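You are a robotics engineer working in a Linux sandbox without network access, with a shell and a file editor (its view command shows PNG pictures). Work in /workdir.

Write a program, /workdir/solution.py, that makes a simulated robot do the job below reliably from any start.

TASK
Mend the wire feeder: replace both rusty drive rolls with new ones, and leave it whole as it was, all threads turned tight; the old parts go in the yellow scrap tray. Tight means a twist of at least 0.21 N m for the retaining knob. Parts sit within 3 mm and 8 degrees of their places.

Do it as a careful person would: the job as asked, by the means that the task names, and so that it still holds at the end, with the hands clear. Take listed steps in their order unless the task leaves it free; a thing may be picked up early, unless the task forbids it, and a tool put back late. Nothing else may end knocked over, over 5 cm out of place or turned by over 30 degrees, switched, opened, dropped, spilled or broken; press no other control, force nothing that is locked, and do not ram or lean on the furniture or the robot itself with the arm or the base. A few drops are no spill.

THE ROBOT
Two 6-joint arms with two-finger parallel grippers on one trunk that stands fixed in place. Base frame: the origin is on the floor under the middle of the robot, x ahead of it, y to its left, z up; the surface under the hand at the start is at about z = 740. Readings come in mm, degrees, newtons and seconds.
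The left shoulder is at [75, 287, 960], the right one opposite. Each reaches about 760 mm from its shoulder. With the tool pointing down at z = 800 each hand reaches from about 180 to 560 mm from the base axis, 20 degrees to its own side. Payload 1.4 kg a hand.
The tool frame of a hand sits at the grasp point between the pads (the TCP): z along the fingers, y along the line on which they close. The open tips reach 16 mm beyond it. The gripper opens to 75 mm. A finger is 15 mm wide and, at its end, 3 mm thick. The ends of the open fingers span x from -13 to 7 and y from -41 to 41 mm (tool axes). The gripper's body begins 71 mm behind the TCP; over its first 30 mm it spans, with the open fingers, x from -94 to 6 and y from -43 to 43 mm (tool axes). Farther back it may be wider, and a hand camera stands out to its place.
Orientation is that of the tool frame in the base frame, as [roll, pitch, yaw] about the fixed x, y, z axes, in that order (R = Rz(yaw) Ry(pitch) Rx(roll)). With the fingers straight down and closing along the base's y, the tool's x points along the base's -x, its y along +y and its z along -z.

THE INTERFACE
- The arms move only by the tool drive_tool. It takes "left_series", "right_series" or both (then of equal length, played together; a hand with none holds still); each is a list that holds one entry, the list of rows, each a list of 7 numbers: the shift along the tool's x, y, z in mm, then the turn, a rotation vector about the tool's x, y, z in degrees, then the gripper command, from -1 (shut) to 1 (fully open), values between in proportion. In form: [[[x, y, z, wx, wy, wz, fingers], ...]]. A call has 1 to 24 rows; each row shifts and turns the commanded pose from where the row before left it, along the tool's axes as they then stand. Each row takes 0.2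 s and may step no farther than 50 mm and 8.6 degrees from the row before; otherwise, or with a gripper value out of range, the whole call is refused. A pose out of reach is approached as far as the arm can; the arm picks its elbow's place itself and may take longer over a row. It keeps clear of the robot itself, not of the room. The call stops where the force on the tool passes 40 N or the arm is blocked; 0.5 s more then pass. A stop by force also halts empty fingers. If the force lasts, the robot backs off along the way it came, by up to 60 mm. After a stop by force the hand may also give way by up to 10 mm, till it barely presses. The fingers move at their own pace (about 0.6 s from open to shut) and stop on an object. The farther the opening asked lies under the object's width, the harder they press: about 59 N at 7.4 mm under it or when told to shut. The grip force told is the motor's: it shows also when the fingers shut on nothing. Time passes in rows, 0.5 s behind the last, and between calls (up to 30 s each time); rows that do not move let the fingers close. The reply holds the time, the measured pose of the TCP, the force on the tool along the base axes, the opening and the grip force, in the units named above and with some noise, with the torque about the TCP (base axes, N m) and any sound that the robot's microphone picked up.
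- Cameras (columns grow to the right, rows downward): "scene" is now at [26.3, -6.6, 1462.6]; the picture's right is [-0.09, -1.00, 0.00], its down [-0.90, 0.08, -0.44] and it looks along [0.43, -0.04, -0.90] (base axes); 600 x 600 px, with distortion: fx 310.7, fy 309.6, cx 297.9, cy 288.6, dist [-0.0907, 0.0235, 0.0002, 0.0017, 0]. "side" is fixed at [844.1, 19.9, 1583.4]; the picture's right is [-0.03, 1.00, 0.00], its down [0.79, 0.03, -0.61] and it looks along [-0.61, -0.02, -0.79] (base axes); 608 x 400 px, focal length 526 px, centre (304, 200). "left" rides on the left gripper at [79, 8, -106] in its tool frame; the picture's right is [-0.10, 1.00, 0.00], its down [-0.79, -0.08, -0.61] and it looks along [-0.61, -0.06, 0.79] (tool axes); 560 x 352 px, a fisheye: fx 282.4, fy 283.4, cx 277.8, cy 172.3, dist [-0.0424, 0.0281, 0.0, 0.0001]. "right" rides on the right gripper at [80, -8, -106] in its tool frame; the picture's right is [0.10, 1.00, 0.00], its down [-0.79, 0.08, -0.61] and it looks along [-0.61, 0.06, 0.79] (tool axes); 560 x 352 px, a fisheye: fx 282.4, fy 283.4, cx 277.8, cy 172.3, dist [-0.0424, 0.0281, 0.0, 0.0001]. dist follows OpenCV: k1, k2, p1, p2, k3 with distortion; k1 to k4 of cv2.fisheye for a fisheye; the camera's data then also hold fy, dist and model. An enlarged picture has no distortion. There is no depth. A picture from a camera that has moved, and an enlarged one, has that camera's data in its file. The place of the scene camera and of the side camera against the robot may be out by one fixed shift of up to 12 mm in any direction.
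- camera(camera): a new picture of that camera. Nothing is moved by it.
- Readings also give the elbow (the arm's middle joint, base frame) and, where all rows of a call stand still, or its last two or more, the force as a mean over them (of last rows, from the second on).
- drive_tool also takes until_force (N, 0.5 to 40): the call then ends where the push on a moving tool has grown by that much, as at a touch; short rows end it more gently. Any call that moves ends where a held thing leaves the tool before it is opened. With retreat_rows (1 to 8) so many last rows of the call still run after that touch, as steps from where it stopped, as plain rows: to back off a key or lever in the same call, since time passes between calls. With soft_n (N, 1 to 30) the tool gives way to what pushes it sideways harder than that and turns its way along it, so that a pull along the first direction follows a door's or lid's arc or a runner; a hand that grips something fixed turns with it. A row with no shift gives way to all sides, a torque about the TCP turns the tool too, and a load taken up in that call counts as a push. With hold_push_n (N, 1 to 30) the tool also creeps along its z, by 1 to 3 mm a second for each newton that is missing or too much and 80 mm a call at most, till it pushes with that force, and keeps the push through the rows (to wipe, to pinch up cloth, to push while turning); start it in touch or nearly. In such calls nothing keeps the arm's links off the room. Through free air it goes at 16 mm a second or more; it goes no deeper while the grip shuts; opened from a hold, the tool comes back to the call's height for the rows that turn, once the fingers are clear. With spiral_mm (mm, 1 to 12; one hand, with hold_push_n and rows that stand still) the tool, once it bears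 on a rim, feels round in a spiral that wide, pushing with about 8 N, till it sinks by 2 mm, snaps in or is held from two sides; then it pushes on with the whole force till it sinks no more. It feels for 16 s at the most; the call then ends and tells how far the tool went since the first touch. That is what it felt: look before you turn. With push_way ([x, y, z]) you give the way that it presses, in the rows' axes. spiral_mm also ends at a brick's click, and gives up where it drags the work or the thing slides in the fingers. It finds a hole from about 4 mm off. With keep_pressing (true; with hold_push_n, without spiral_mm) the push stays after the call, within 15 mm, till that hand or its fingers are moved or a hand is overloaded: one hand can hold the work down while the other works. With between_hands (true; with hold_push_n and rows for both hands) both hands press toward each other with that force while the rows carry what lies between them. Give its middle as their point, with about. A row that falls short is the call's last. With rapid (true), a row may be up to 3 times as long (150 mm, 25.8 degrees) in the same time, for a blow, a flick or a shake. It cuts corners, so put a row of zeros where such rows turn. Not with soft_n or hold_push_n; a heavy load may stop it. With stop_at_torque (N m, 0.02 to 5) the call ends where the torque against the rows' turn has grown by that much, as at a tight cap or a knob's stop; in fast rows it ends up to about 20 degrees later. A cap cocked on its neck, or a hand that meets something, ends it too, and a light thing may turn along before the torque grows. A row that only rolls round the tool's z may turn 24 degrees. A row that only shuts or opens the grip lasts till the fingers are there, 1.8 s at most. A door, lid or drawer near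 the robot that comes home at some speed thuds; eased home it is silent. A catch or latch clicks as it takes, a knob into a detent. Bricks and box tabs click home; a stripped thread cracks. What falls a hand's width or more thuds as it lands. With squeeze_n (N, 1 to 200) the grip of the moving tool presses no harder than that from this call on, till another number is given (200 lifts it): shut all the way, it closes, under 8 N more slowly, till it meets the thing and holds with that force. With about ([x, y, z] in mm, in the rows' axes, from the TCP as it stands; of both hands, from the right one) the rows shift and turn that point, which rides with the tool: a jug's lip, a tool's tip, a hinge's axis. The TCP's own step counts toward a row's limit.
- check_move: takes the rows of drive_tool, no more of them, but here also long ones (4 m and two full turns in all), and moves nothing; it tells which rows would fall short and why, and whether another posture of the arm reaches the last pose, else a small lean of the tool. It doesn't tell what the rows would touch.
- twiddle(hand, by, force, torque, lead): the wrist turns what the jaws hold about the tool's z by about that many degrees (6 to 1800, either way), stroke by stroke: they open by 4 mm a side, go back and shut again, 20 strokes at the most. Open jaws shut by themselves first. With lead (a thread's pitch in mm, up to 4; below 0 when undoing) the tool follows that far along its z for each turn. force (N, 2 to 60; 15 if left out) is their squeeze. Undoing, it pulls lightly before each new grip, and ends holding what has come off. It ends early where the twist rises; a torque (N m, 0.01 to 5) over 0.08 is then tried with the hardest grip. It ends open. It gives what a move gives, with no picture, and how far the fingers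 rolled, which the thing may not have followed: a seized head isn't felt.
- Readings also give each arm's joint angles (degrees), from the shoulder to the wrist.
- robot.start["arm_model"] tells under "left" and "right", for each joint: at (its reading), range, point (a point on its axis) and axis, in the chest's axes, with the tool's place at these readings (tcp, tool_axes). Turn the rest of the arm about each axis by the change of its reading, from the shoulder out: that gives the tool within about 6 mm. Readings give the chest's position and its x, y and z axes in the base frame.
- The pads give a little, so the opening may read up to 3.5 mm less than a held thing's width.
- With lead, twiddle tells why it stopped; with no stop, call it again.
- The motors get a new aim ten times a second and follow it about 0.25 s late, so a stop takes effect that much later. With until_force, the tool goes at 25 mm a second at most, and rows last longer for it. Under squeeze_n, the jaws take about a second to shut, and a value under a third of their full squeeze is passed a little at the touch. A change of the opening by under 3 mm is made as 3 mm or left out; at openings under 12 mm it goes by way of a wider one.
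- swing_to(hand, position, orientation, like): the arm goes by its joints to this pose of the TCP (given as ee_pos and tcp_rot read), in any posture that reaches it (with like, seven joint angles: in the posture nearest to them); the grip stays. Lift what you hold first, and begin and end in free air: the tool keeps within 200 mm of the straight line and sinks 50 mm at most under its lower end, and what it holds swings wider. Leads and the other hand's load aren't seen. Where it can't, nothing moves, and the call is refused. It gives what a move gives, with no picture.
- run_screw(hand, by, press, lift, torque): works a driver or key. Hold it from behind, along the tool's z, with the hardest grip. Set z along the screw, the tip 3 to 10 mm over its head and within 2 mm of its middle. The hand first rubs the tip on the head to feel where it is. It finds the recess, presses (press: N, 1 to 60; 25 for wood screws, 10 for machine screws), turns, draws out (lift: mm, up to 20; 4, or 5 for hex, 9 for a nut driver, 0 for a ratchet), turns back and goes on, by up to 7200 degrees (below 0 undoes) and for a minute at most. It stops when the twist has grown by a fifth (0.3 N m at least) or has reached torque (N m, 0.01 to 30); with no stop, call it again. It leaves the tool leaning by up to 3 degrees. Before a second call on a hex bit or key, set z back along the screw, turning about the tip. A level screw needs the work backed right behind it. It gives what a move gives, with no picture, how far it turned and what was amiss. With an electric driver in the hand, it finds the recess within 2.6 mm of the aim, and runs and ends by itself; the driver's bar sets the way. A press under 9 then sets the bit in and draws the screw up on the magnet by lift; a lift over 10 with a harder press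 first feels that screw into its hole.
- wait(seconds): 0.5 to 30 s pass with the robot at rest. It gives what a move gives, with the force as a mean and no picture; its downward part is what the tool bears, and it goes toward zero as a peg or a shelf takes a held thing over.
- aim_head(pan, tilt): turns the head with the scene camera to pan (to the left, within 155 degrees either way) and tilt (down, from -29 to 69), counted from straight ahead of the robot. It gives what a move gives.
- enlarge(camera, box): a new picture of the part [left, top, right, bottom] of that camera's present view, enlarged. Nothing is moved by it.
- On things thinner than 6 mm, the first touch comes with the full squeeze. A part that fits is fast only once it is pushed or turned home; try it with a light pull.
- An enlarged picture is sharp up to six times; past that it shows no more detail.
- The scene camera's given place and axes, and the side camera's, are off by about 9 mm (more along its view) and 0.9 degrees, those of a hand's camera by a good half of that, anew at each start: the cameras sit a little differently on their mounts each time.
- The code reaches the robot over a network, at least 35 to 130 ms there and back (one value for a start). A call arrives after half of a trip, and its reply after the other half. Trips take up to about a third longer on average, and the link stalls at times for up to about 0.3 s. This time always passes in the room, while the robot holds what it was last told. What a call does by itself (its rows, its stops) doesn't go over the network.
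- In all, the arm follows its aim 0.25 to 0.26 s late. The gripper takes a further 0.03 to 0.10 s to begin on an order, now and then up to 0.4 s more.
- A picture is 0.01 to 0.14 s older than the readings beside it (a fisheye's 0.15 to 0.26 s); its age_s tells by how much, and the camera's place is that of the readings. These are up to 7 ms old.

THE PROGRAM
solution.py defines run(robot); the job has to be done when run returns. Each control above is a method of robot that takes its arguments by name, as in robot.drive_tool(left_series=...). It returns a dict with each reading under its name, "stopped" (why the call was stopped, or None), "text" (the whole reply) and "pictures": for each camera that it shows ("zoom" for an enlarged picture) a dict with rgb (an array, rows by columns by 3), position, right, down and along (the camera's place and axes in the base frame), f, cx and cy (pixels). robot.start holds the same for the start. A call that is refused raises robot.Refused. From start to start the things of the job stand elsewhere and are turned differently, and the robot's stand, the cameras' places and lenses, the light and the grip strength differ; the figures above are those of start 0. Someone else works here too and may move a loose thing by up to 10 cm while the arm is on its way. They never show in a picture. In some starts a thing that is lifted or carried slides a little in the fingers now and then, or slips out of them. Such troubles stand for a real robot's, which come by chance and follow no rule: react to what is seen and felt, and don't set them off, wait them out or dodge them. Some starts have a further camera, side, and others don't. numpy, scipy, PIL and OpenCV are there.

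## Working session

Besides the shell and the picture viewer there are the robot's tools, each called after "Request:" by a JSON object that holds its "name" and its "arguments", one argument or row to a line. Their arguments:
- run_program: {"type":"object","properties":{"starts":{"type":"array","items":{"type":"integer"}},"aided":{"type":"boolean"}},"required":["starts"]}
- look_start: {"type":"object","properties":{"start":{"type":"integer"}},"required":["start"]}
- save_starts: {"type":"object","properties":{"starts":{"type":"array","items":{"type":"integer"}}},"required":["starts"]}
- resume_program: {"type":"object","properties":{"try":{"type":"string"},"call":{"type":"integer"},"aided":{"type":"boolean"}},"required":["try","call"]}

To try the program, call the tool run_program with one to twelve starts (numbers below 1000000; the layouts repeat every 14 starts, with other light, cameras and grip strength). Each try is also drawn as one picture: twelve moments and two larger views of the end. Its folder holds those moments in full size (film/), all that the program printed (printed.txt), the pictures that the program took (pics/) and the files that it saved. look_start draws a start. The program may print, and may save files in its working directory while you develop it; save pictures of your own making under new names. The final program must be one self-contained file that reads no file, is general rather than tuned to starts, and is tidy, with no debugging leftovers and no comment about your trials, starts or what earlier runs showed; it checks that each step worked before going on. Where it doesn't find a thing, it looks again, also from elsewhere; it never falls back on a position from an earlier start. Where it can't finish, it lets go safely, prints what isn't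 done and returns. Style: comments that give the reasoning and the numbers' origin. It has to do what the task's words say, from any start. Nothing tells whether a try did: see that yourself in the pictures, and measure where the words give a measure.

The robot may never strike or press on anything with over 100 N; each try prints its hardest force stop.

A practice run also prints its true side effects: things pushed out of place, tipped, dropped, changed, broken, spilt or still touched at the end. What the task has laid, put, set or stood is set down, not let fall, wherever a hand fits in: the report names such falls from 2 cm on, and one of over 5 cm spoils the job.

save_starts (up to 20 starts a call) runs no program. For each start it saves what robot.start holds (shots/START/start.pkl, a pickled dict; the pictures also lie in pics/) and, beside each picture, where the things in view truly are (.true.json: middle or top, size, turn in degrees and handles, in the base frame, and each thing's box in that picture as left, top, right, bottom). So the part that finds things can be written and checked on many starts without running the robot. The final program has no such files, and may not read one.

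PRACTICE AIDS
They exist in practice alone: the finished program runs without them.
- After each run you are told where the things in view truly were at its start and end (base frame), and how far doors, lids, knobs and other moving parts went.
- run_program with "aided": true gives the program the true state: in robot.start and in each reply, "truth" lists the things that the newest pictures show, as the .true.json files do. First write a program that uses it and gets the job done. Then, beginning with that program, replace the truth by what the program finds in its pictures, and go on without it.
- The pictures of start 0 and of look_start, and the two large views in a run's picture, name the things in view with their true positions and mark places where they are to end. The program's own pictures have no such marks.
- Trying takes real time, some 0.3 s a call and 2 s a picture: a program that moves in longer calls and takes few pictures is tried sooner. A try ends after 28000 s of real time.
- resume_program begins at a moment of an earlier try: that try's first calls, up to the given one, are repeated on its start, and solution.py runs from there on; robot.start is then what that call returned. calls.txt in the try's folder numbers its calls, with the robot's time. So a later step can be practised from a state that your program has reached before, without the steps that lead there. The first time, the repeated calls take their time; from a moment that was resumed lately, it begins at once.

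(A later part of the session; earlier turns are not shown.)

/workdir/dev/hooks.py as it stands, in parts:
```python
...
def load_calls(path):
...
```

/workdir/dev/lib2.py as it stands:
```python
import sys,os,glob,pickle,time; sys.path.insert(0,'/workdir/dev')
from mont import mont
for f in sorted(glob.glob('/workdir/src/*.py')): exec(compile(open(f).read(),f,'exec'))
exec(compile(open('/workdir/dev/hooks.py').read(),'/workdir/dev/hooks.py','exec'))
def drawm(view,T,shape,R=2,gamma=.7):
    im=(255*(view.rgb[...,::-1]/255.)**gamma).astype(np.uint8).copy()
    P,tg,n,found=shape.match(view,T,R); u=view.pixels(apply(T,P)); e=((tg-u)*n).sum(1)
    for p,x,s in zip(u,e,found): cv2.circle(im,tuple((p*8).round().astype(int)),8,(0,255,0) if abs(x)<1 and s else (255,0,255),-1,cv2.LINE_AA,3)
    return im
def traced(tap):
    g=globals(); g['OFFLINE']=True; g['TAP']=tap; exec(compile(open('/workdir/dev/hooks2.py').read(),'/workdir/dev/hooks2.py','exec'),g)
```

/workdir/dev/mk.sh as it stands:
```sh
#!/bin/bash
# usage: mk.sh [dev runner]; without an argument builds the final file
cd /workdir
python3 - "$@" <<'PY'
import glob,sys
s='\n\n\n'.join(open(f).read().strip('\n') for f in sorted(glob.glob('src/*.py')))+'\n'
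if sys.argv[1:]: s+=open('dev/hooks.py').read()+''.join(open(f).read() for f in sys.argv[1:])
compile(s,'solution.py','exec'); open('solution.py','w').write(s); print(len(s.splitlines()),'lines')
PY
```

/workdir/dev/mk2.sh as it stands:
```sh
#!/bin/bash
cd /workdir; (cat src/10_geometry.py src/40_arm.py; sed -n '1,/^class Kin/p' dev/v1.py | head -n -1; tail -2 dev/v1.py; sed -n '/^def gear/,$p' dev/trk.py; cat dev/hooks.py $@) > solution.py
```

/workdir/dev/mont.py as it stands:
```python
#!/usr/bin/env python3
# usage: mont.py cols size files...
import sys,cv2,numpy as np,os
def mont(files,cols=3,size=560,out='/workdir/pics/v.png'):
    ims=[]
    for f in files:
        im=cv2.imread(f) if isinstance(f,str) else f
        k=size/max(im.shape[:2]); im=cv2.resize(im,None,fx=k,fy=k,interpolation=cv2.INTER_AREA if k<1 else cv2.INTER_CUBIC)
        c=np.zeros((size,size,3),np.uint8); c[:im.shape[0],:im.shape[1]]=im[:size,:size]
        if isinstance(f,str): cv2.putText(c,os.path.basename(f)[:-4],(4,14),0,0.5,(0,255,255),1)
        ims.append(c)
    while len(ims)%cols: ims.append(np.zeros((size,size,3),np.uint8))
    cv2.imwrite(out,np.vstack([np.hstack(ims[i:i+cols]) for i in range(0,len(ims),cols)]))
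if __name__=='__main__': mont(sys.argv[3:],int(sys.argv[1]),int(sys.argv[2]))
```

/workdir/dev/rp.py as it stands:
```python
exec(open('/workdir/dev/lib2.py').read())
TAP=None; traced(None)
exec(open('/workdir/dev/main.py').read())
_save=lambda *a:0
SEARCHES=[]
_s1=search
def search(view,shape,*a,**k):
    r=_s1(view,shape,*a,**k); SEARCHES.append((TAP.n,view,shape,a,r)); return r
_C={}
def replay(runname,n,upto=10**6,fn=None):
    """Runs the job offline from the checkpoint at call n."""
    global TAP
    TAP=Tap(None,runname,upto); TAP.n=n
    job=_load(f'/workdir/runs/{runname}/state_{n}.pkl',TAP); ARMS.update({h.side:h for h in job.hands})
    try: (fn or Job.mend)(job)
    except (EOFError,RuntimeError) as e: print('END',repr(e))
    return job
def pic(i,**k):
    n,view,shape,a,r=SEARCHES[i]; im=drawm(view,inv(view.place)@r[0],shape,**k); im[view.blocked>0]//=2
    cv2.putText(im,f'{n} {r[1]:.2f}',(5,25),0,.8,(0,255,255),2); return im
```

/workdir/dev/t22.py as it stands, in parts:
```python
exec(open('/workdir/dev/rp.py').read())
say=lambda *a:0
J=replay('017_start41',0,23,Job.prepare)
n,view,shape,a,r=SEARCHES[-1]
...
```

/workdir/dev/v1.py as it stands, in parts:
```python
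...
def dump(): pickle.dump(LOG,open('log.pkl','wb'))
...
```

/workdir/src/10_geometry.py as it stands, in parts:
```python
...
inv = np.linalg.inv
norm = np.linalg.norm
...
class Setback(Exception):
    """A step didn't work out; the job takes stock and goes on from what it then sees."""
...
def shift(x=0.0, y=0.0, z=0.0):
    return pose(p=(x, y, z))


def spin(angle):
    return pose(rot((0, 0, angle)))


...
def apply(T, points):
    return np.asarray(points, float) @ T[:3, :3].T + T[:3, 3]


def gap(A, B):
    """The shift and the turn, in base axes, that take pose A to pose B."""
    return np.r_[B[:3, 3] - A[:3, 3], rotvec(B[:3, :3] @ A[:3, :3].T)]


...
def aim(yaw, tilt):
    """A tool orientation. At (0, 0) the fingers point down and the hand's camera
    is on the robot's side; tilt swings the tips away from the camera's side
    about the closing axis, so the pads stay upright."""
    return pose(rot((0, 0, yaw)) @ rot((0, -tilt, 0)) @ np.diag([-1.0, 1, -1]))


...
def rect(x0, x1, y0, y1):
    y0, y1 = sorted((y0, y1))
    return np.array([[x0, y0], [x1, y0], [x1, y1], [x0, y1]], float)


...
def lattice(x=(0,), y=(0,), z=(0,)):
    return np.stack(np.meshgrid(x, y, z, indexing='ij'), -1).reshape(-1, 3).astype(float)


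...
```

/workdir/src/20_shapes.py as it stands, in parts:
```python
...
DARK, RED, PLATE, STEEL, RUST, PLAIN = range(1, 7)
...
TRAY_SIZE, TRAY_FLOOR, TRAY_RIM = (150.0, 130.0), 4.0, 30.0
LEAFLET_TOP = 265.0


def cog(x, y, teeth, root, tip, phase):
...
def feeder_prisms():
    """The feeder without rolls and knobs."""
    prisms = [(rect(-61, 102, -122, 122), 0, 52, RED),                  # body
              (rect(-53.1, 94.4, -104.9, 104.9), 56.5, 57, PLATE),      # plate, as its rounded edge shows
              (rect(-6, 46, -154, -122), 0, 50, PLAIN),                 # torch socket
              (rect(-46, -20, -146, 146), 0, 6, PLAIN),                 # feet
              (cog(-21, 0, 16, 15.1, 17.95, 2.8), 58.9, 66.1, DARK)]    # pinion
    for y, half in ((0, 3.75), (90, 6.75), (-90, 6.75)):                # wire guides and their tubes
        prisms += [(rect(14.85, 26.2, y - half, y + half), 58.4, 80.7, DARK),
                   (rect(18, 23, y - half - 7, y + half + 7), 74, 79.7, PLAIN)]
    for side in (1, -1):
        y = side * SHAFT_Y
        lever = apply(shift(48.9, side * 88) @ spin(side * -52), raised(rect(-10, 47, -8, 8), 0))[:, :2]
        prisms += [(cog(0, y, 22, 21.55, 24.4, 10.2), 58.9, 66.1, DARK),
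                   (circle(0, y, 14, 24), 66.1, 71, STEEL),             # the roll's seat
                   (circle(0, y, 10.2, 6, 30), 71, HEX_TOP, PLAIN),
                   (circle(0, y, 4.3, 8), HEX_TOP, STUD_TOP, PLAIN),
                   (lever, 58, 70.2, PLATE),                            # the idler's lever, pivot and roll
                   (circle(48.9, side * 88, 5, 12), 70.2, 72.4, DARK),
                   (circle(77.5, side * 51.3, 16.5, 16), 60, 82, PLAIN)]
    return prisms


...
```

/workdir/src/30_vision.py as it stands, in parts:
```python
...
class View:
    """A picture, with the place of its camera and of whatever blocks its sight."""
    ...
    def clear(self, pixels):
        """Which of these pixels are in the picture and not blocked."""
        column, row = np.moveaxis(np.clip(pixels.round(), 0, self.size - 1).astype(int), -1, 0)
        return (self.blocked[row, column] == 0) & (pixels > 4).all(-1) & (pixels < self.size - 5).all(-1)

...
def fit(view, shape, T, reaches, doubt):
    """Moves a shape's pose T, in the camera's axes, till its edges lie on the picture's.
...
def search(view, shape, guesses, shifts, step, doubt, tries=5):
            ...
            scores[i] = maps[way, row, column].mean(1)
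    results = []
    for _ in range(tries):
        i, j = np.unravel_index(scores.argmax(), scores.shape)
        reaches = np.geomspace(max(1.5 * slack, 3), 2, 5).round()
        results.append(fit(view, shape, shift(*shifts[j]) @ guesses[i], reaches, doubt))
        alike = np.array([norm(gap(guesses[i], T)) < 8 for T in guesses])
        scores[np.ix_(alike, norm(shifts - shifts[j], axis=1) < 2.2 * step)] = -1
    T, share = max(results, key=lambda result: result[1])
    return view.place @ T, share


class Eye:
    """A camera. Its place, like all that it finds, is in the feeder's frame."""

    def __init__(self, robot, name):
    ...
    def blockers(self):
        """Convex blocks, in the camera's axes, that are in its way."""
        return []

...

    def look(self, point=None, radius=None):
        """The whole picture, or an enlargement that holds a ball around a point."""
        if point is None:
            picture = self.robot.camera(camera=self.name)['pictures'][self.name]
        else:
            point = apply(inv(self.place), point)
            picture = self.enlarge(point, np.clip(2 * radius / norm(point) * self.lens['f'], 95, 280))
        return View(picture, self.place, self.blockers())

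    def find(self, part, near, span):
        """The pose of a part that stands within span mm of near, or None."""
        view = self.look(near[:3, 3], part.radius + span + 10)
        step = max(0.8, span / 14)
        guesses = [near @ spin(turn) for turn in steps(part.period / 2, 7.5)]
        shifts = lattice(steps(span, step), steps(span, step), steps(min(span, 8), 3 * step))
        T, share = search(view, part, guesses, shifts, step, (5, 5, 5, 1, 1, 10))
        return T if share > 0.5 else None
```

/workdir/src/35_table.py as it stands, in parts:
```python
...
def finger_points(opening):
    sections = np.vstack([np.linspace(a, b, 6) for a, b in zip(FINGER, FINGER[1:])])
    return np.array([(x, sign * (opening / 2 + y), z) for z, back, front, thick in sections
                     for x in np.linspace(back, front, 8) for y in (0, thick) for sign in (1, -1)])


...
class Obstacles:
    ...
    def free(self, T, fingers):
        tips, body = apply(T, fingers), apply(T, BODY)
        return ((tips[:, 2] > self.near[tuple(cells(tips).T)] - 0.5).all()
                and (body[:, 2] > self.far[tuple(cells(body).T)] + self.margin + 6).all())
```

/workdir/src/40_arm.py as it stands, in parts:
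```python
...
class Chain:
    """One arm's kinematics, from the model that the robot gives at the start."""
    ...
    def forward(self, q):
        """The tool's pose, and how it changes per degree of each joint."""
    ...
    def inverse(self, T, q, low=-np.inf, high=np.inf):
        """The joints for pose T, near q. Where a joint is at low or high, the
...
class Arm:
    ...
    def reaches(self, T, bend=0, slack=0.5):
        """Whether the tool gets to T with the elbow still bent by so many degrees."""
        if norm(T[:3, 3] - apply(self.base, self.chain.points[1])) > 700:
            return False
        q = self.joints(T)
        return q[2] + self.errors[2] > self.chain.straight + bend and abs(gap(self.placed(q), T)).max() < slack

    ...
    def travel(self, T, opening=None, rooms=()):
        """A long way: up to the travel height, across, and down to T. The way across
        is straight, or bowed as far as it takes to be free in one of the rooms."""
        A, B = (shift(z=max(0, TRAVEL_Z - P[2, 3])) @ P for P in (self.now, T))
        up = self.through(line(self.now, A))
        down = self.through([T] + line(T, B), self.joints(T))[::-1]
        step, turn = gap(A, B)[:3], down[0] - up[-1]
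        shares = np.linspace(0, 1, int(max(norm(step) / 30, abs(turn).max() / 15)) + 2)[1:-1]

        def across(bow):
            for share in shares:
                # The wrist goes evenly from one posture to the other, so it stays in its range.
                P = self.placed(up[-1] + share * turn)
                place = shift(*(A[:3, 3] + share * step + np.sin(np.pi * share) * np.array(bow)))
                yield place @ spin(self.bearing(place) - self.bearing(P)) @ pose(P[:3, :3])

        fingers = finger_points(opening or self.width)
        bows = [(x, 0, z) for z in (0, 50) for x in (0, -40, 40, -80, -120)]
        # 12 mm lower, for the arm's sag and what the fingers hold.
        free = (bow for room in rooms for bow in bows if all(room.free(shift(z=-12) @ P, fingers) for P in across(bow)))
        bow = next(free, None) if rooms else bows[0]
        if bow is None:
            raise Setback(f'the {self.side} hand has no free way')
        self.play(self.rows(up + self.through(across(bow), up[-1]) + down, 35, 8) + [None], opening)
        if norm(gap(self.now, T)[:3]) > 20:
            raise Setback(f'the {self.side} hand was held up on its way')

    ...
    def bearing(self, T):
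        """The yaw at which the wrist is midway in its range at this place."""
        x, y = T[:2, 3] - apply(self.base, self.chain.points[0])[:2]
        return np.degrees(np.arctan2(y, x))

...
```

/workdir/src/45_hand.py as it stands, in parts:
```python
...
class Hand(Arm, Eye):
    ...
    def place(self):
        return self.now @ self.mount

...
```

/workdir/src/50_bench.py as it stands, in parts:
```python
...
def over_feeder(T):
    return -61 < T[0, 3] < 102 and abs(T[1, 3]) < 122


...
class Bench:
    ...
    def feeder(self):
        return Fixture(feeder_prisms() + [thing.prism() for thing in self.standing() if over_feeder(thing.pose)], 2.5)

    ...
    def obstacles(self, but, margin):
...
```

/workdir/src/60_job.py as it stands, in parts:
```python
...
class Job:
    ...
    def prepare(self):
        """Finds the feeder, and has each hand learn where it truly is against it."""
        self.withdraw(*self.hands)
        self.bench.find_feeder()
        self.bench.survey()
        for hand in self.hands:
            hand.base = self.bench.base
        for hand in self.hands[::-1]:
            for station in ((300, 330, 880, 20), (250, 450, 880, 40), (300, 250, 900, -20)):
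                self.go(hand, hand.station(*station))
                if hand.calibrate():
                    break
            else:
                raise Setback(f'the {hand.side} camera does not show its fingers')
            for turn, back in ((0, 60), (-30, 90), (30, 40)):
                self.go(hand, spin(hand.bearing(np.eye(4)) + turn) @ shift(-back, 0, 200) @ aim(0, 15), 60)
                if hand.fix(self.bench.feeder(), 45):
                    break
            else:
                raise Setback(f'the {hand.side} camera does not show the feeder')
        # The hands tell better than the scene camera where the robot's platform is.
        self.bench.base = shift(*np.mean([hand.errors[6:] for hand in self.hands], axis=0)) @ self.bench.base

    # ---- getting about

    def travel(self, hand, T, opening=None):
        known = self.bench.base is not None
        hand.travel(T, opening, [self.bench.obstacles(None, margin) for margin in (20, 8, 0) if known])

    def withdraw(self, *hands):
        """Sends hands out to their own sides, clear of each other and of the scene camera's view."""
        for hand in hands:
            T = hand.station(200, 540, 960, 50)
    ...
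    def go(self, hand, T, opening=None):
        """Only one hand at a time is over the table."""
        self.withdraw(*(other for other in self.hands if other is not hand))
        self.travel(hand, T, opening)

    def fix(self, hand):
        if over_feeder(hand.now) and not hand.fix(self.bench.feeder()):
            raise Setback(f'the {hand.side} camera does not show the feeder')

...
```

```bash
cd /workdir/dev; grep -h " fix " ../runs/018_start41/log.txt | cut -c1-110 | head -26; cat > t23.py <<'EOF'
from lib2 import *
from scipy.optimize import least_squares
FE=[(395,0),(445,0),(495,0),(445,50),(495,100),(395,50),(445,100),(345,-50),(345,0),(345,100),(395,100),(445,-100),(445,0),(445,-100)]
D=[]
for s in (41,42,43,45):
    out,base,mounts=pickle.load(open(f'../runs/018_start{s}/fixes.pkl','rb')); st=load_calls(f'018_start{s}')[0][2]
    for side in ('left','right'):
        ch=Chain(st,side); W=shift(*FE[s%14],740)
        D.append((s,side,ch,[(q,W@T,lag) for sd,q,R,T,lag in out if sd==side]))
pickle.dump([(s,side,ch.__dict__,d) for s,side,ch,d in D],open('/tmp/fixD.pkl','wb'))
for s,side,ch,d in D[:3]:
    print(s,side)
    for q,T,lag in sorted(d,key=lambda r:r[0][2]):
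        F=ch.forward(q)[0]
        print(q.round(),'dq',(ch.inverse(T,q)-q).round(1),'gap',gap(F,T).round(1))
EOF
python3 t23.py
```

```text
[15 23s] r fix True [ 11.5 -16.4  -2.3  -2.7   1.2   0.4] [('f', 0.07), ('s', 0.85)]
[23 39s] l fix True [  7.2   8.3 -23.7   5.9   2.8   1.7] [('f', 0.2), ('s', 0.85)]
[26 43s] l fix False [0. 0. 0. 0. 0. 0.] [('f', 0.05), ('s', 0.49)]
[29 48s] l fix False [0. 0. 0. 0. 0. 0.] [('f', 0.08), ('s', 0.45)]
[32 52s] l fix False [0. 0. 0. 0. 0. 0.] [('f', 0.07), ('s', 0.52)]
[35 56s] l fix True [10.6 -7.5 18.7 -1.6 -1.3  0.1] [('f', 0.19), ('s', 0.98)]
[38 61s] l fix True [-3.2  4.9 -8.6 -0.5 -1.1 -0. ] [('f', 0.52), ('s', 0.94)]
[41 65s] l fix True [-1.4 -3.5  4.4 -0.3  0.4 -0.2] [('f', 0.97), ('s', 0.99)]
[44 69s] l fix True [ 0.5  3.9 -4.9  0.4 -0.5 -0. ] [('f', 0.44), ('s', 0.97)]
[47 73s] l fix True [ 2.1 -4.4  7.8 -0.4  0.5  0.2] [('f', 0.36), ('s', 0.96)]
[50 77s] l fix True [ 0.2 -0.3 -3.4  0.5 -0.3 -0.1] [('f', 0.98), ('s', 0.98)]
[53 81s] l fix True [ 1.4  1.4  0.6 -0.  -0.   0.2] [('f', 0.99), ('s', 0.99)]
[56 86s] l fix True [-3.3 -1.   0.3 -0.6  0.4 -0.3] [('f', 0.41), ('s', 0.98)]
[59 90s] l fix True [ 0.7  1.8  0.3 -0.3 -0.2  0.5] [('f', 0.86), ('s', 0.87)]
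[62 94s] l fix True [ 1.2 -3.3  0.7  0.2  0.2 -0.2] [('f', 0.98), ('s', 0.98)]
[65 99s] l fix True [-1.4  3.2 -4.1  0.3 -0.7 -0.1] [('f', 0.6), ('s', 0.95)]
[68 103s] l fix True [-2.2 -0.1  2.8  0.2  0.4 -0.1] [('f', 0.6), ('s', 0.96)]
[71 107s] l fix True [ 3.1 -1.3  1.4 -0.  -0.1  0.5] [('f', 0.94), ('s', 0.94)]
[74 110s] l fix True [-0.   2.4 -3.3  0.   0.  -0.4] [('f', 0.56), ('s', 0.97)]
[77 114s] l fix True [-0.5 -2.6  0.9 -0.  -0.  -0.2] [('f', 0.93), ('s', 0.93)]
[80 118s] l fix True [-0.3  1.5 -2.3  0.1 -0.3  0.1] [('f', 0.84), ('s', 0.85)]
[83 122s] l fix True [ 0.9 -2.2  3.3 -0.5  0.4  0.1] [('f', 0.96), ('s', 0.96)]
[86 127s] l fix True [ 1.2  1.6 -1.5  0.5 -0.2  0.1] [('f', 0.98), ('s', 0.97)]
[89 133s] l fix True [-5.3 -0.8  0.1 -0.6 -0.4  0.3] [('f', 0.68), ('s', 0.8)]
[93 144s] r fix True [ 1.2 -0.9 -2.5 -0.1 -0.7 -0.1] [('f', 0.85), ('s', 0.84)]
[96 148s] r fix True [-2.4  1.2  0.   0.1  0.2  0.6] [('f', 0.52), ('s', 0.93)]
41 left
[57. 52. 40. 83. 91. 61.] dq [-0.7  3.9 -6.   5.6  2.5  0.5] gap [ 7.8 11.9 -6.6  4.3 -0.1  1.4]
[ 36.  47.  45.  74.  69. -66.] dq [ -0.7   6.1 -10.2   8.3   1.7   0.6] gap [ 3.3 11.4 -6.9  3.8  2.6  1.7]
[57. 50. 47. 74. 98. 62.] dq [-0.7  3.2 -4.6  4.9  2.5  0.5] gap [ 7.9 12.4 -6.7  4.2 -0.1  1.5]
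[ 30.  45.  49.  78.  79. -60.] dq [-0.3  5.1 -8.7  7.2  1.9  0.9] gap [ 0.7  8.5 -2.3  3.5  2.4  1.4]
[56. 44. 49. 74. 92. 22.] dq [-0.5  3.1 -4.2  4.7  2.4  0.5] gap [ 5.8 11.1 -6.3  4.2  0.1  1.5]
[ 49.  40.  59.  64.  79. -31.] dq [-0.5  3.  -4.   4.6  2.2  0.5] gap [ 3.6 10.7 -7.1  4.1  1.   1.5]
[ 25.  37.  61.  72.  67. -73.] dq [-0.2  4.2 -6.3  5.8  1.7  1.1] gap [ 0.5  6.7 -5.4  3.2  3.1  1.4]
[48. 39. 62. 74. 88. 15.] dq [-0.6  3.  -4.5  5.   2.5  1. ] gap [ 4.9 10.2 -1.5  4.2  0.6  1.7]
[ 41.  31.  70.  73.  85. -35.] dq [-0.5  3.  -4.   4.4  2.   0.7] gap [ 3.2  8.9 -1.8  3.7  1.4  1.3]
[51. 37. 73. 49. 97. 27.] dq [-0.8  2.3 -2.4  3.5  2.1  0.3] gap [ 5.9 12.1 -8.2  3.7  0.6  1.7]
[ 34.  25.  78.  60.  81. -28.] dq [-0.4  2.9 -3.7  4.3  1.8  0.7] gap [ 1.7  8.2 -4.5  3.3  2.2  1.6]
[ 32.  23.  83.  54.  79. -30.] dq [-0.4  2.9 -3.5  4.3  1.6  0.6] gap [ 0.9  7.9 -5.8  3.2  2.5  1.5]
[56. 25. 83. 56. 92. 18.] dq [-0.7  2.1 -1.4  2.7  2.6  0.5] gap [ 6.7 11.5 -8.3  4.1 -0.1  1.8]
[54. 20. 86. 53. 92. 11.] dq [-0.7  1.9 -1.1  2.6  2.3  0.3] gap [ 5.8 11.6 -8.9  3.9  0.3  1.7]
[48. 23. 87. 55. 96. 31.] dq [-0.7  2.  -1.4  2.4  2.3  0.4] gap [ 5.1 10.9 -7.5  3.7  0.4  1.6]
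[57. 20. 88. 47. 95. 17.] dq [-0.6  1.9 -1.   2.4  2.3  0.2] gap [  6.   11.3 -10.1   3.9   0.1   1.7]
[ 36.  25.  92.  59.  86. -56.] dq [-0.8  2.6 -3.1  3.8  1.7  0.6] gap [ 3.2 10.4 -1.2  3.3  1.7  1.5]
[ 36.  15. 102.  34.  84.  -9.] dq [-0.   1.6 -0.9  2.1  2.3  1.5] gap [-0.8  7.7 -9.   2.9  1.6  2.4]
[ 44.  13. 102.  40.  82. -14.] dq [-0.5  2.2 -2.1  3.6  2.   0.5] gap [ 2.1 10.3 -6.9  3.8  1.6  1.8]
41 right
[ 24.  34.  68.  68.  80. -48.] dq [ 0.4  2.8 -4.   3.8  1.8 -0.7] gap [ 0.7 -2.9 -2.3 -2.7  1.5  0.8]
[ 11.  33.  77.  68.  77. -86.] dq [ 0.6  2.6 -3.8  3.7  1.7 -0.4] gap [ 0.1 -0.8 -1.3 -2.2  2.   1. ]
[ 10.  28.  83.  57.  66. -64.] dq [ 0.5  2.5 -3.4  3.6  1.6 -0.5] gap [-0.2 -1.  -3.6 -2.1  2.1  0.7]
[ 24.  22.  90.  63.  87. -26.] dq [ 0.2  1.5 -1.4  1.6  1.8 -0.6] gap [ 0.9 -4.3 -2.4 -2.4  0.8  0.6]
[ 35.  19.  94.  51. 112.  60.] dq [ 0.   1.6 -1.6  2.2  1.9 -1. ] gap [ 0.7 -6.2 -3.  -3.1  0.9  0.5]
[  9.  15.  95.  65.  83. -56.] dq [ 0.6  2.  -2.   2.3  1.5 -0.4] gap [-0.2 -1.3 -1.4 -1.9  1.9  0.9]
[32. 19. 96. 45. 87. -5.] dq [ 0.   1.8 -1.9  2.5  1.9 -0.9] gap [ 1.2 -6.3 -4.1 -3.   0.9  0.3]
[  9.  11.  99.  63.  77. -63.] dq [ 0.6  1.9 -1.9  2.2  1.6 -0.4] gap [-0.6 -1.4 -1.7 -2.   1.8  0.8]
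[ 26.  15. 100.  38.  88.   0.] dq [ 0.1  1.7 -1.6  2.2  1.8 -0.8] gap [ 0.2 -5.4 -5.3 -2.8  1.2  0.1]
[ 50.  10. 101.  61.  93.  40.] dq [-0.1  1.6 -1.1  1.9  2.2 -1.1] gap [ 3.4 -8.3 -4.1 -3.5 -0.2  0.7]
[ 38.  12. 102.  52.  98.  39.] dq [-0.   1.4 -1.1  1.8  2.  -1. ] gap [ 1.2 -7.6 -3.8 -3.2  0.5  0.5]
[ 10.  18. 105.  40.  71. -45.] dq [ 0.6  1.7 -2.   2.5  1.7 -0.5] gap [-1.  -1.6 -3.6 -2.1  1.7  0.5]
[ 23.  -0. 111.  51.  89.   5.] dq [ 0.6  1.2 -0.3  0.9  1.9 -0.7] gap [-1.6 -3.4 -4.9 -2.5  0.9  0.7]
[ 29.   7. 111.  58.  90.  28.] dq [-0.   1.3 -1.   1.5  1.9 -0.9] gap [ 1.2 -6.6 -1.9 -2.6  0.6  0.8]
[ 10.  -0. 112.  49.  66. -51.] dq [ 0.3  2.2 -1.4  1.6  1.3 -0.6] gap [ 0.8 -2.2 -6.4 -1.8  1.8  0.5]
[ 21.  -1. 112.  51.  78. -32.] dq [ 0.5  1.6 -1.1  1.7  2.  -0.7] gap [-0.6 -3.9 -3.7 -2.7  1.2  0.6]
[ 31.   4. 113.  61.  88. -12.] dq [ 0.1  1.5 -0.8  1.   2.1 -0.6] gap [ 2.4 -5.6 -2.1 -2.7  0.3  0.7]
[ 16.  -3. 113.  55.  87.  -7.] dq [ 0.4  1.3 -0.8  1.5  1.8 -0.5] gap [-1.5 -4.3 -2.6 -2.3  1.4  0.5]
[ 29.   4. 118.  52.  89.  11.] dq [ 0.4  1.5 -1.3  2.   2.3 -0.3] gap [ 0.2 -5.9 -0.6 -3.1  0.8  0.6]
[ 15.   6. 119.  33.  81. -17.] dq [ 0.5  1.3 -1.2  1.9  1.9 -0.5] gap [-1.6 -3.1 -3.4 -2.4  1.4  0.3]
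[ 11.   4. 119.  40.  82. -19.] dq [ 0.7  1.6 -1.6  2.2  1.8 -0.3] gap [-1.5 -2.4 -1.8 -2.2  1.7  0.5]
42 left
[46. 51. 45. 76. 92. 21.] dq [-0.7  0.9 -0.6  1.4  0.9  0.1] gap [ 3.   8.6 -4.1  1.8  0.5  0.9]
[ 59.  39.  59.  84. 116.  99.] dq [-0.3  0.6  0.7  0.5  1.1  0.4] gap [ 2.3  6.8 -6.6  2.  -0.2  0.6]
[41. 33. 69. 74. 94. 56.] dq [-0.6  1.  -0.8  1.5  0.6  0.1] gap [ 2.   6.6 -3.5  1.5  0.8  0.8]
[ 43.  32.  72.  63.  79. -45.] dq [-0.7  1.5 -1.5  2.4  0.2 -0.3] gap [ 1.2  7.2 -4.6  1.7  1.5  0.4]
[61. 31. 73. 74. 92. 54.] dq [-0.7  0.6  0.4  1.   1.1  0.1] gap [ 3.8  8.8 -5.8  2.3  0.1  0.8]
[58. 31. 76. 71. 90. 47.] dq [-0.6  0.5  0.6  0.9  1.2  0.2] gap [ 3.2  9.  -5.9  2.3  0.1  0.9]
[ 34.  32.  79.  51.  73. -43.] dq [-0.6  1.6 -1.9  2.7  0.  -0.4] gap [ 0.2  6.2 -4.   1.4  1.8  0.3]
[49. 29. 81. 56. 97. 30.] dq [-0.7  0.8 -0.2  1.3  0.5 -0.2] gap [ 1.9  8.7 -5.2  1.8  0.9  0.7]
[ 20.  23.  85.  68.  80. -70.] dq [-0.6  1.5 -1.8  2.2 -0.1 -0.1] gap [-0.4  3.9 -1.4  0.6  1.8  0.5]
[ 14.  19.  88.  70.  68. -84.] dq [-0.5  1.5 -1.7  2.1 -0.2  0. ] gap [-0.6  2.9 -1.7  0.3  1.9  0.5]
[ 29.  23.  88.  62.  71. -73.] dq [-1.   1.5 -1.6  2.4 -0.  -0.3] gap [ 0.8  7.1 -2.5  1.   1.9  0.7]
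[55. 24. 89. 60. 96. 43.] dq [-0.6  0.4  0.5  0.8  0.9 -0. ] gap [ 2.1  9.1 -5.1  2.   0.3  0.7]
[54. 17. 91. 62. 94. 21.] dq [-0.6  0.4  0.8  0.6  0.9 -0. ] gap [ 1.5  8.9 -5.6  2.   0.3  0.8]
[ 29.  14. 102.  54.  86. -24.] dq [-1.   1.1 -0.8  1.5 -0.3 -0.7] gap [ 0.   5.9 -2.8  0.7  1.6  0.2]
[ 24.   6. 103.  57.  80. -37.] dq [-0.7  0.9 -0.4  1.1 -0.1 -0.2] gap [-1.1  4.6 -3.4  0.6  1.5  0.5]
[ 21.   6. 104.  54.  77. -40.] dq [-0.7  1.  -0.5  1.2 -0.2 -0.2] gap [-1.2  4.  -3.5  0.4  1.6  0.4]
[ 22.  14. 104.  49.  80. -39.] dq [-0.7  0.9 -0.6  1.4 -0.2 -0.2] gap [-1.7  4.9 -2.6  0.5  1.6  0.5]
[ 53.   5. 108.  54.  93.  15.] dq [-0.7  0.3  1.2  0.1  1.  -0.1] gap [ 1.5  9.  -6.8  1.8  0.1  0.8]
[ 42.   2. 113.  51.  96.  26.] dq [-0.7  0.1  1.2 -0.2  0.7 -0.2] gap [-0.2  7.9 -5.8  1.3  0.3  0.6]
[ 54.  -1. 113.  46.  96.  15.] dq [-0.7  0.2  1.3 -0.1  0.7 -0.4] gap [ 1.   8.8 -8.1  1.8  0.3  0.5]
[ 26.   7. 114.  57.  87. -67.] dq [-1.   1.  -0.5  1.1 -0.2 -0.4] gap [-1.   5.1 -2.3  0.5  1.5  0.5]
[ 37.  -8. 124.  40.  81. -21.] dq [-0.7  0.4  0.4  0.9  0.2 -0.3] gap [-2.1  6.8 -4.7  1.2  1.1  0.5]
```

```bash
cd /workdir/dev; cat >> main.py <<'EOF'
_s2=search
SF=None if globals().get('OFFLINE') else open('searches.pkl','wb')
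def search(view,shape,*a,**k):
    r=_s2(view,shape,*a,**k)
    if SF and isinstance(shape,Part):
        lens=dict(view.lens,rgb=cv2.imencode('.png',view.rgb)[1].tobytes())
        pickle.dump((TAP.n,lens,view.place,np.packbits(view.blocked),shape.name,a,r),SF); SF.flush()
    return r
EOF
cat >> lib2.py <<'EOF'
def searches(run):
    out=[]
    with open(f'/workdir/runs/{run}/searches.pkl','rb') as f:
        while True:
            try: n,lens,place,b,name,a,r=pickle.load(f)
            except (EOFError,pickle.UnpicklingError): break
            lens['rgb']=cv2.imdecode(np.frombuffer(lens['rgb'],np.uint8),1); v=View(lens,place); v.blocked=np.unpackbits(b)[:v.blocked.size].reshape(v.blocked.shape)
            out.append((n,v,globals()[name.upper()],a,r))
    return out
def shot(S,**k):
    n,view,shape,a,r=S; im=drawm(view,inv(view.place)@r[0],shape,**k); im[view.blocked>0]//=2
    cv2.putText(im,f'{n} {r[1]:.2f}',(5,25),0,.8,(0,255,255),2); return im
EOF
cat > t24.py <<'EOF'
exec(open('/workdir/dev/rp.py').read())
say=lambda *a:0
for run in ('017_start40','017_start41'):
    SEARCHES.clear()
    ns=sorted(int(f.split('_')[-1][:-4]) for f in glob.glob(f'../runs/{run}/state_*.pkl'))
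    for n,m in zip(ns,ns[1:]+[10**6]):
        try: replay(run,n,m,Job.prepare if n==0 else None)
        except Exception as e: print(e)
    with open(f'../runs/{run}/searches.pkl','wb') as SFF:
        for n,view,shape,a,r in SEARCHES:
            if isinstance(shape,Part): pickle.dump((n,dict(view.lens,rgb=cv2.imencode('.png',view.rgb)[1].tobytes()),view.place,np.packbits(view.blocked),shape.name,a,r),SFF)
    print(run,[(n,s.name[0],round(r[1],2)) for n,v,s,a,r in SEARCHES if isinstance(s,Part)])
EOF
python3 t24.py | grep -v -e END -e Setb
```

```text
017_start40 [(7, 'r', 0.65), (8, 'r', 0.67), (26, 'k', 0.85), (57, 'k', 0.79), (66, 'k', 0.86), (99, 'k', 0.68), (107, 'r', 0.45), (111, 'r', 0.65), (112, 'r', 0.67), (116, 'r', 0.78), (131, 'r', 0.88), (140, 'r', 0.79), (149, 'r', 0.87), (157, 'r', 0.86), (166, 'r', 0.83), (183, 'r', 0.75), (186, 'r', 0.45), (189, 'r', 0.68), (190, 'r', 0.68), (191, 'r', 0.68), (193, 'r', 0.51), (204, 'r', 0.8), (218, 'r', 0.73), (221, 'k', 0.79), (230, 'k', 0.75), (302, 'k', 0.88), (306, 'k', 0.82), (319, 'k', 0.7), (390, 'k', 0.75)]
'left_series'
017_start41 [(7, 'r', 0.58), (8, 'r', 0.65), (28, 'k', 0.89), (58, 'k', 0.69), (66, 'k', 0.84), (96, 'k', 0.78), (104, 'r', 0.73), (112, 'r', 0.84), (120, 'r', 0.7), (128, 'r', 0.45), (128, 'r', 0.83), (137, 'r', 0.09), (140, 'r', 0.65), (141, 'r', 0.65), (142, 'r', 0.62), (143, 'r', 0.66), (145, 'r', 0.11), (148, 'r', 0.65), (149, 'r', 0.64), (150, 'r', 0.63), (151, 'r', 0.65), (153, 'r', 0.12), (156, 'r', 0.65), (157, 'r', 0.64), (158, 'r', 0.62), (159, 'r', 0.66), (271, 'r', 0.64), (272, 'r', 0.65), (273, 'r', 0.65)]
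```

```bash
cd /workdir; python3 - <<'EOF'
p='src/30_vision.py'; s=open(p).read()
s=s.replace('''    T, share = max(results, key=lambda result: result[1])
    return view.place @ T, share
''','''    T, share = max(results, key=lambda result: result[1])
    # Like edges side by side, as on a roll's grooves, can hold a fit one groove off.
    for hop in np.vstack([np.eye(3), -np.eye(3)]) * 2 * step if 0.25 < share < 0.8 else ():
        results.append(fit(view, shape, shift(*hop) @ T, reaches, doubt))
    T, share = max(results, key=lambda result: result[1])
    return view.place @ T, share
''')
open(p,'w').write(s)
EOF
cd dev; cat > t25.py <<'EOF'
from lib2 import *
for run in sys.argv[1:]:
    o=[]
    for n,v,sh,a,r in searches(run):
        t=time.time(); T,s=search(v,sh,*a); 
        if s>r[1]+.02 or s<.6: o.append(f'{n}{sh.name[0]} {r[1]:.2f}>{s:.2f} d{gap(r[0],T).round(1)} {time.time()-t:.1f}s')
    print(run,*o,sep='\n')
EOF
python3 t25.py 017_start40 017_start41
```

```text
017_start40
107r 0.45>0.77 d[ 1.3  0.2 -0.9 -0.3  1.4  4.4] 0.3s
186r 0.45>0.47 d[ 0.1  0.6 -0.8 -0.5  0.  -0.1] 0.4s
193r 0.51>0.51 d[0. 0. 0. 0. 0. 0.] 0.4s
017_start41
7r 0.58>0.59 d[-2.  -0.2  4.  -0.2 -1.4 -0.4] 0.6s
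58k 0.69>0.71 d[-0.  0. -0. -0. -0.  0.] 0.2s
120r 0.70>0.75 d[ 0.   0.  -0.1 -0.  -0.1  0.7] 0.3s
128r 0.45>0.82 d[-1.1  0.4  1.7  0.5 -0.9  2.9] 0.2s
137r 0.09>0.09 d[0. 0. 0. 0. 0. 0.] 0.3s
145r 0.11>0.11 d[0. 0. 0. 0. 0. 0.] 0.3s
153r 0.12>0.12 d[0. 0. 0. 0. 0. 0.] 0.3s
```

```bash
cd /workdir; python3 - <<'EOF'
def edit(p,*pairs):
    s=open(p).read()
    for a,b in pairs:
        assert s.count(a)==1,(p,a,s.count(a)); s=s.replace(a,b)
    open(p,'w').write(s)
open('dev/ed.py','w').write('''def edit(p,*pairs):
    p='/workdir/'+p; s=open(p).read()
    for a,b in pairs:
        assert s.count(a)==1,(p,a,s.count(a)); s=s.replace(a,b)
    open(p,'w').write(s)
def between(p,a,b):
    s=open('/workdir/'+p).read(); i=s.index(a); return s[i:s.index(b,i)] if b else s[i:]
''')
edit('src/30_vision.py',
('''    def look(self, point=None, radius=None):''','''    def look(self, point=None, radius=None, blockers=()):'''),
('''        return View(picture, self.place, self.blockers())
''','''        return View(picture, self.place, [*self.blockers(), *blockers])

    def screens(self, point):
        """The feeder's body as a blocker, if the camera looks from over it at a point beside it."""
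        low, high = BODY_OUTLINE.min(0), BODY_OUTLINE.max(0)
        beside, eye = (np.r_[low - p[:2], p[:2] - high] for p in (point, self.place[:3, 3]))
        block = apply(inv(self.place), lattice(*np.linspace(low, high, 12).T, (0, 56)))
        block = block[block[:, 2] > 30]
        return [block] if beside.max() > 0 > eye[beside.argmax()] and len(block) else []
'''),
('''        view = self.look(near[:3, 3], part.radius + span + 10)''','''        view = self.look(near[:3, 3], part.radius + span + 10, self.screens(near[:3, 3]))'''))
edit('src/20_shapes.py',
('''LEAFLET_TOP = 265.0
''','''LEAFLET_TOP = 265.0
BODY_OUTLINE = rect(-61, 102, -122, 122)
'''),
('''    prisms = [(rect(-61, 102, -122, 122), 0, 52, RED),                  # body''','''    prisms = [(BODY_OUTLINE, 0, 52, RED),'''))
edit('src/50_bench.py',('''    return -61 < T[0, 3] < 102 and abs(T[1, 3]) < 122''','''    return (T[:2, 3] > BODY_OUTLINE.min(0)).all() and (T[:2, 3] < BODY_OUTLINE.max(0)).all()'''))
edit('src/40_arm.py',('''+ down, 35, 8) + [None], opening)''','''+ down, 35, 8) + [None] * 3, opening)'''))
s=open('src/60_job.py').read()
edit('src/60_job.py',(s[s.index("            for turn, back in ((0, 60)"):s.index("        # The hands tell better")],'''            self.take_bearings(hand)
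'''),
('''    # ---- getting about
''','''    def take_bearings(self, hand):
        """Has a hand look at the feeder from several places, till a look agrees with those before."""
        views = [spin(hand.bearing(np.eye(4)) + turn) @ shift(-back, 0, z) @ aim(0, 15)
                 for turn, back, z in ((0, 60, 190), (-25, 110, 170), (25, 80, 170), (0, 140, 180),
                                       (-20, 170, 170), (20, 160, 170), (0, 200, 190))]
        looks = 0
        for T in views:
            if hand.reaches(T, 45) and self.bench.obstacles(None, 20).free(T, finger_points(60)):
                self.go(hand, T, 60)
                before = hand.now
                if hand.fix(self.bench.feeder(), 45):
                    looks += 1
                    if looks > 1 and norm(gap(before, hand.now)[:3]) < 6:
                        return
        if not looks:
            raise Setback(f'the {hand.side} camera does not show the feeder')

    # ---- getting about
'''))
EOF
cd dev; cat > t26.py <<'EOF'
from lib2 import *
import json
FE=[(395,0),(445,0),(495,0),(445,50),(495,100),(395,50),(445,100),(345,-50),(345,0),(345,100),(395,100),(445,-100),(445,0),(445,-100)]
for s in range(14):
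    class R0: start=pickle.load(open(f'../shots/{s}/start.pkl','rb'))
    J=Job(R0); B=J.bench; B.base=W=shift(-FE[s][0],-FE[s][1],-740)
    if s<12: B.wall=np.load(f'/tmp/wall{s}.npy')
    o=[]
    for hand in J.hands:
        hand.base=W
        views = [spin(hand.bearing(np.eye(4)) + turn) @ shift(-back, 0, z) @ aim(0, 15)
                 for turn, back, z in ((0, 60, 190), (-25, 110, 170), (25, 80, 170), (0, 140, 180),
                                       (-20, 170, 170), (20, 160, 170), (0, 200, 190))]
        o.append(''.join('.r'[not hand.reaches(T,45)] if B.obstacles(None,20).free(T,finger_points(60)) else 'o' for T in views))
    print(s,o)
EOF
python3 t26.py; cd ..; ls runs/017_start40/state*; grep ===== runs/017_start40/log.txt
```

```text
0 ['.......', '.......']
1 ['.......', '.......']
2 ['r......', 'r......']
3 ['.......', '.......']
4 ['.......', 'rrr....']
5 ['.......', '.......']
6 ['.......', 'r.r....']
7 ['.......', '....o.o']
8 ['.......', '....o..']
9 ['.....oo', '.......']
10 ['.......', '.......']
11 ['r.r....', '.......']
12 ['.......', '.......']
13 ['r.r....', '.......']
runs/017_start40/state_0.pkl
runs/017_start40/state_104.pkl
runs/017_start40/state_107.pkl
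runs/017_start40/state_112.pkl
runs/017_start40/state_137.pkl
runs/017_start40/state_154.pkl
runs/017_start40/state_183.pkl
runs/017_start40/state_186.pkl
runs/017_start40/state_191.pkl
runs/017_start40/state_218.pkl
runs/017_start40/state_23.pkl
runs/017_start40/state_302.pkl
runs/017_start40/state_390.pkl
runs/017_start40/state_62.pkl
===== [0] finding the feeder
===== [23] taking the left knob off
===== [62] taking the right knob off
===== [104] scrapping the left rusty roll
===== [107] taking stock
===== [112] scrapping the left rusty roll
===== [137] scrapping the right rusty roll
===== [154] fitting the left new roll
===== [183] fitting the right new roll
===== [186] taking stock
===== [191] fitting the right new roll
===== [218] fitting the left knob
===== [302] fitting the right knob
===== [390] emptying the hands
===== [390] clearing the hands
```

```bash
cd /workdir; cat > dev/x.py <<'EOF'
RESUME=('017_start40',218)
_pick=Job.pick
def pick(s,thing,goals):
    p=_pick(s,thing,goals); p.sweep=45
    if goals[0][1,3]<0: p.goal=p.goal@spin(-45)
    return p
Job.pick=pick
EOF
dev/mk.sh dev/hooks2.py dev/main.py dev/x.py
```

```text
1729 lines
```

Request:
{"name": "resume_program", "arguments": {
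  "try": "017_start40",
  "call": 218,
  "aided": true
}}

```text
start 40: the program ran to its end; ended at 654 s after 218 calls; force stops 0; side effects: none; picture: runs/019_start40/film.png
truly, at the start (base frame, mm): drive roll middle [363.0, 211.0, 746.0], turned 42.0 degrees; drive roll middle [492.0, 155.0, 746.0], turned -58.0 degrees; retaining knob middle [445.0, 34.0, 835.0], turned -90.0 degrees; retaining knob middle [445.0, -34.0, 835.0], turned -90.0 degrees; rusty drive roll middle [445.0, 34.0, 817.0], turned -90.0 degrees; rusty drive roll middle [445.0, -34.0, 817.0], turned -90.0 degrees; feeder scrap top [424.0, -306.0, 744.0], turned -65.0 degrees; yellow scrap tray middle [424.0, -306.0, 755.0], turned -65.0 degrees
truly, at the end (base frame, mm): drive roll middle [445.0, 34.0, 817.0], turned 30.0 degrees; drive roll middle [445.0, -34.0, 817.0], turned -90.0 degrees; retaining knob middle [445.0, 34.0, 835.0], turned -149.0 degrees; retaining knob middle [445.0, -34.0, 835.0], turned 162.0 degrees; rusty drive roll middle [440.0, -331.0, 750.0], turned -96.0 degrees; rusty drive roll middle [414.0, -280.0, 750.0], turned -96.0 degrees; feeder scrap top [424.0, -306.0, 744.0], turned -65.0 degrees; yellow scrap tray middle [424.0, -306.0, 755.0], turned -65.0 degrees
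Both rolls are replaced and both knobs are tight.
```

```bash
cd /workdir; grep -A3 LINED runs/019_start40/log.txt | cut -c1-220;  grep -B12 -m1 "l grip.*w3[89]" runs/019_start40/log.txt | sed -E 's/lag\[[^]]* (-?[0-9.]+) ?\]/lag \1/' | cut -c1-200; grep -A6 -m1 "l grip.*w3[89]" runs/019_start40/log.txt | cut -c1-200
```

```text
LINED retaining knob [442.0, 33.0, 844.0] y-135.0 t1; retaining knob [412.0, -72.0, 810.0] y180.0 t0
[240 380s] l move miss[ 0.2  0.2 -7. ] [ -3.7  32.4 114.9] yaw23 t10 lag[ -1.5   1.6 -13.7   0.6   0.8  -0. ] F[-1.3  2.   5.1] Tz0.08 w26.5 held [ -0.2  33.8 103.5] h0.0 l0.2
[241 383s] l play 9 rapid [ -0.9  37.7 113.8] yaw-67 t10 lag[ -4.2  -0.7 -12.7   0.6   1.4  -0.8] F[-3.1  1.1  4. ] Tz-0.01 w26.5 held [  0.7  34.2 102.4] h-89.8 l0.6
[242 385s] l move miss[ 0.1 -0.2  5.3] [ -1.   37.9 115.6] yaw-67 t10 lag[ 1.6 -1.3 12.  -0.6 -0.7 -0. ] F[-1.6  1.5 -5.4] Tz-0.02 w26.5 held [  0.6  34.4 104.1] h-89.8 l0.5
--
LINED retaining knob [445.0, 34.0, 835.0] y-149.0 t0; retaining knob [445.0, -34.0, 847.0] y-180.0 t0
[350 528s] r move miss[-0.2 -0.1 -4.9] [ -4.3 -35.7 112.9] yaw23 t10 lag[ -1.9  -1.4 -11.4  -0.6   0.7  -0.2] F[ 0.3 -0.4  5. ] Tz-0.02 w26.5 held [  0.2 -33.8 101.4] h0.1 l0.2
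[351 530s] r play 9 rapid [ -2.1 -31.5 112.4] yaw-67 t10 lag[ 1.3  0.  -9.  -0.4  0.6 -1. ] F[0.5 1.6 2.4] Tz0.08 w26.5 held [ -0.2 -36.  101. ] h-89.6 l0.3
[352 532s] r move miss[ 0.3 -0.5  5.7] [ -2.4 -31.  113.7] yaw-67 t10 lag[ 1.8  0.5 11.5  0.4 -0.8  0.2] F[ 0.   0.  -3.5] Tz-0.05 w26.5 held [ -0.5 -35.5 102.2] h-89.7 l0.1
[306 478s] l play 1 rapid [ -3.2  38.3 108.2] yaw-52 t10 lag -0.9 F[-2.4  1.8  0.6] Tz0.03 w26.3 held [-0.5 34.9 96.4] h-74.5 l0.4
[307 479s] l play 1 rapid [ -2.   38.8 108.2] yaw-67 t10 lag -0.7 F[-4.4  1.   1.1] Tz0.03 w26.3 held [-0.2 34.9 96.4] h-89.7 l0.5
[308 481s] l play 5 rapid [ -4.5  32.3 107. ] yaw22 t10 lag 0.7 F[1.2 0.1 0.8] Tz-0.03 w39.3 held [-0.5 34.  95.2] h-0.1 l0.1
[309 483s] l play 2 rapid [ -6.   34.1 106.9] yaw8 t10 lag -0.6 F[ 0.8 -1.6  0. ] Tz-0.02 w26.5 held [-1.7 34.7 95.2] h-14.9 l0.3
[310 484s] l play 1 rapid [ -6.1  35.4 107. ] yaw-7 t10 lag -0.7 F[-1.3  0.8  0.4] Tz0.03 w26.5 held [-1.9 34.9 95.2] h-29.8 l0.5
[311 484s] l play 1 rapid [ -5.7  36.5 107.1] yaw-22 t10 lag -0.6 F[-0.7 -0.5  2. ] Tz0.07 w26.5 held [-1.7 35.  95.3] h-44.9 l0.6
[312 485s] l play 1 rapid [ -4.8  37.9 106.7] yaw-37 t10 lag -0.7 F[-1.5  0.9  2. ] Tz0.03 w26.5 held [-1.3 35.4 94.9] h-59.8 l0.7
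[313 486s] l play 1 rapid [ -3.6  39.1 106.9] yaw-52 t9 lag -0.8 F[-1.8 -0.7  0.3] Tz0.03 w26.5 held [-0.9 35.8 95.1] h-74.8 l0.8
[314 487s] l play 1 rapid [ -1.5  40.8 106.9] yaw-67 t9 lag -1.1 F[-3.1  0.4  0.5] Tz0.12 w26.5 held [ 0.2 37.  95.1] h-89.4 l0.8
[315 488s] l play 5 rapid [ -3.4  32.1 108. ] yaw22 t10 lag 0.7 F[-0.1  0.   0.7] Tz-0.02 w39.5 held [ 0.6 33.7 96.2] h-0.1 l0.1
[316 490s] l play 2 rapid [ -5.   33.8 108.2] yaw10 t10 lag -2.5 F[ 1.2 -0.9  4.1] Tz0.39 w26.5 held [-0.7 34.5 96.4] h-13.0 l0.3
[317 490s] l play 1 rapid [ -5.1  33.9 107.9] yaw8 t10 lag -3.3 F[-1.7 -0.3  0.8] Tz0.44 w26.5 held [-0.8 34.6 96.1] h-14.9 l0.3
[319 492s] l grip [ -4.8  34.3 109.5] yaw8 t10 lag -0.1 F[-1.   0.8 -0.8] Tz0.01 w39.5 held [-0.5 34.9 97.7] h-14.8 l0.5
[319 492s] l grip [ -4.8  34.3 109.5] yaw8 t10 lag[-0.3 -0.3 -1.5 -0.2  0.  -0.1] F[-1.   0.8 -0.8] Tz0.01 w39.5 held [-0.5 34.9 97.7] h-14.8 l0.5
[320 494s] l move miss[-0.  -0.2  1.8] [ -5.1  34.2 141.2] yaw8 t10 lag[ 0.9 -1.4  8.5 -0.8 -0.6 -0.1] F[2.1 0.  0.5] Tz0.02 w39.5
[321 494s] l fix True [-0.9 -0.9 -1.9  0.4  0.3 -0. ] [('f', 0.97)]
[322 494s] l find knob near [ 0. 34. 95.] -> [-0.2 34.  94.6] h-14.3 l0.5 [('s', 0.85)]
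TRUTH drive roll [445.0, 34.0, 817.0] y30.0 t0; drive roll [445.0, -34.0, 817.0] y-90.0 t0; retaining knob [445.0, 34.0, 835.0] y-149.0 t0; retaining knob [412.0, -72.0, 810.0] y180.0 t0; rusty drive 
===== [322] fitting the right knob
[322 494s]  __init__ knob right m4 sweep90 from [-37.3 -72.7  81.5] yaw23 t10 to [ -4.  -35.7 106.8] yaw22 t10
```

```bash
cd /workdir; dev/mk.sh dev/hooks2.py dev/main.py
```

```text
1722 lines
```

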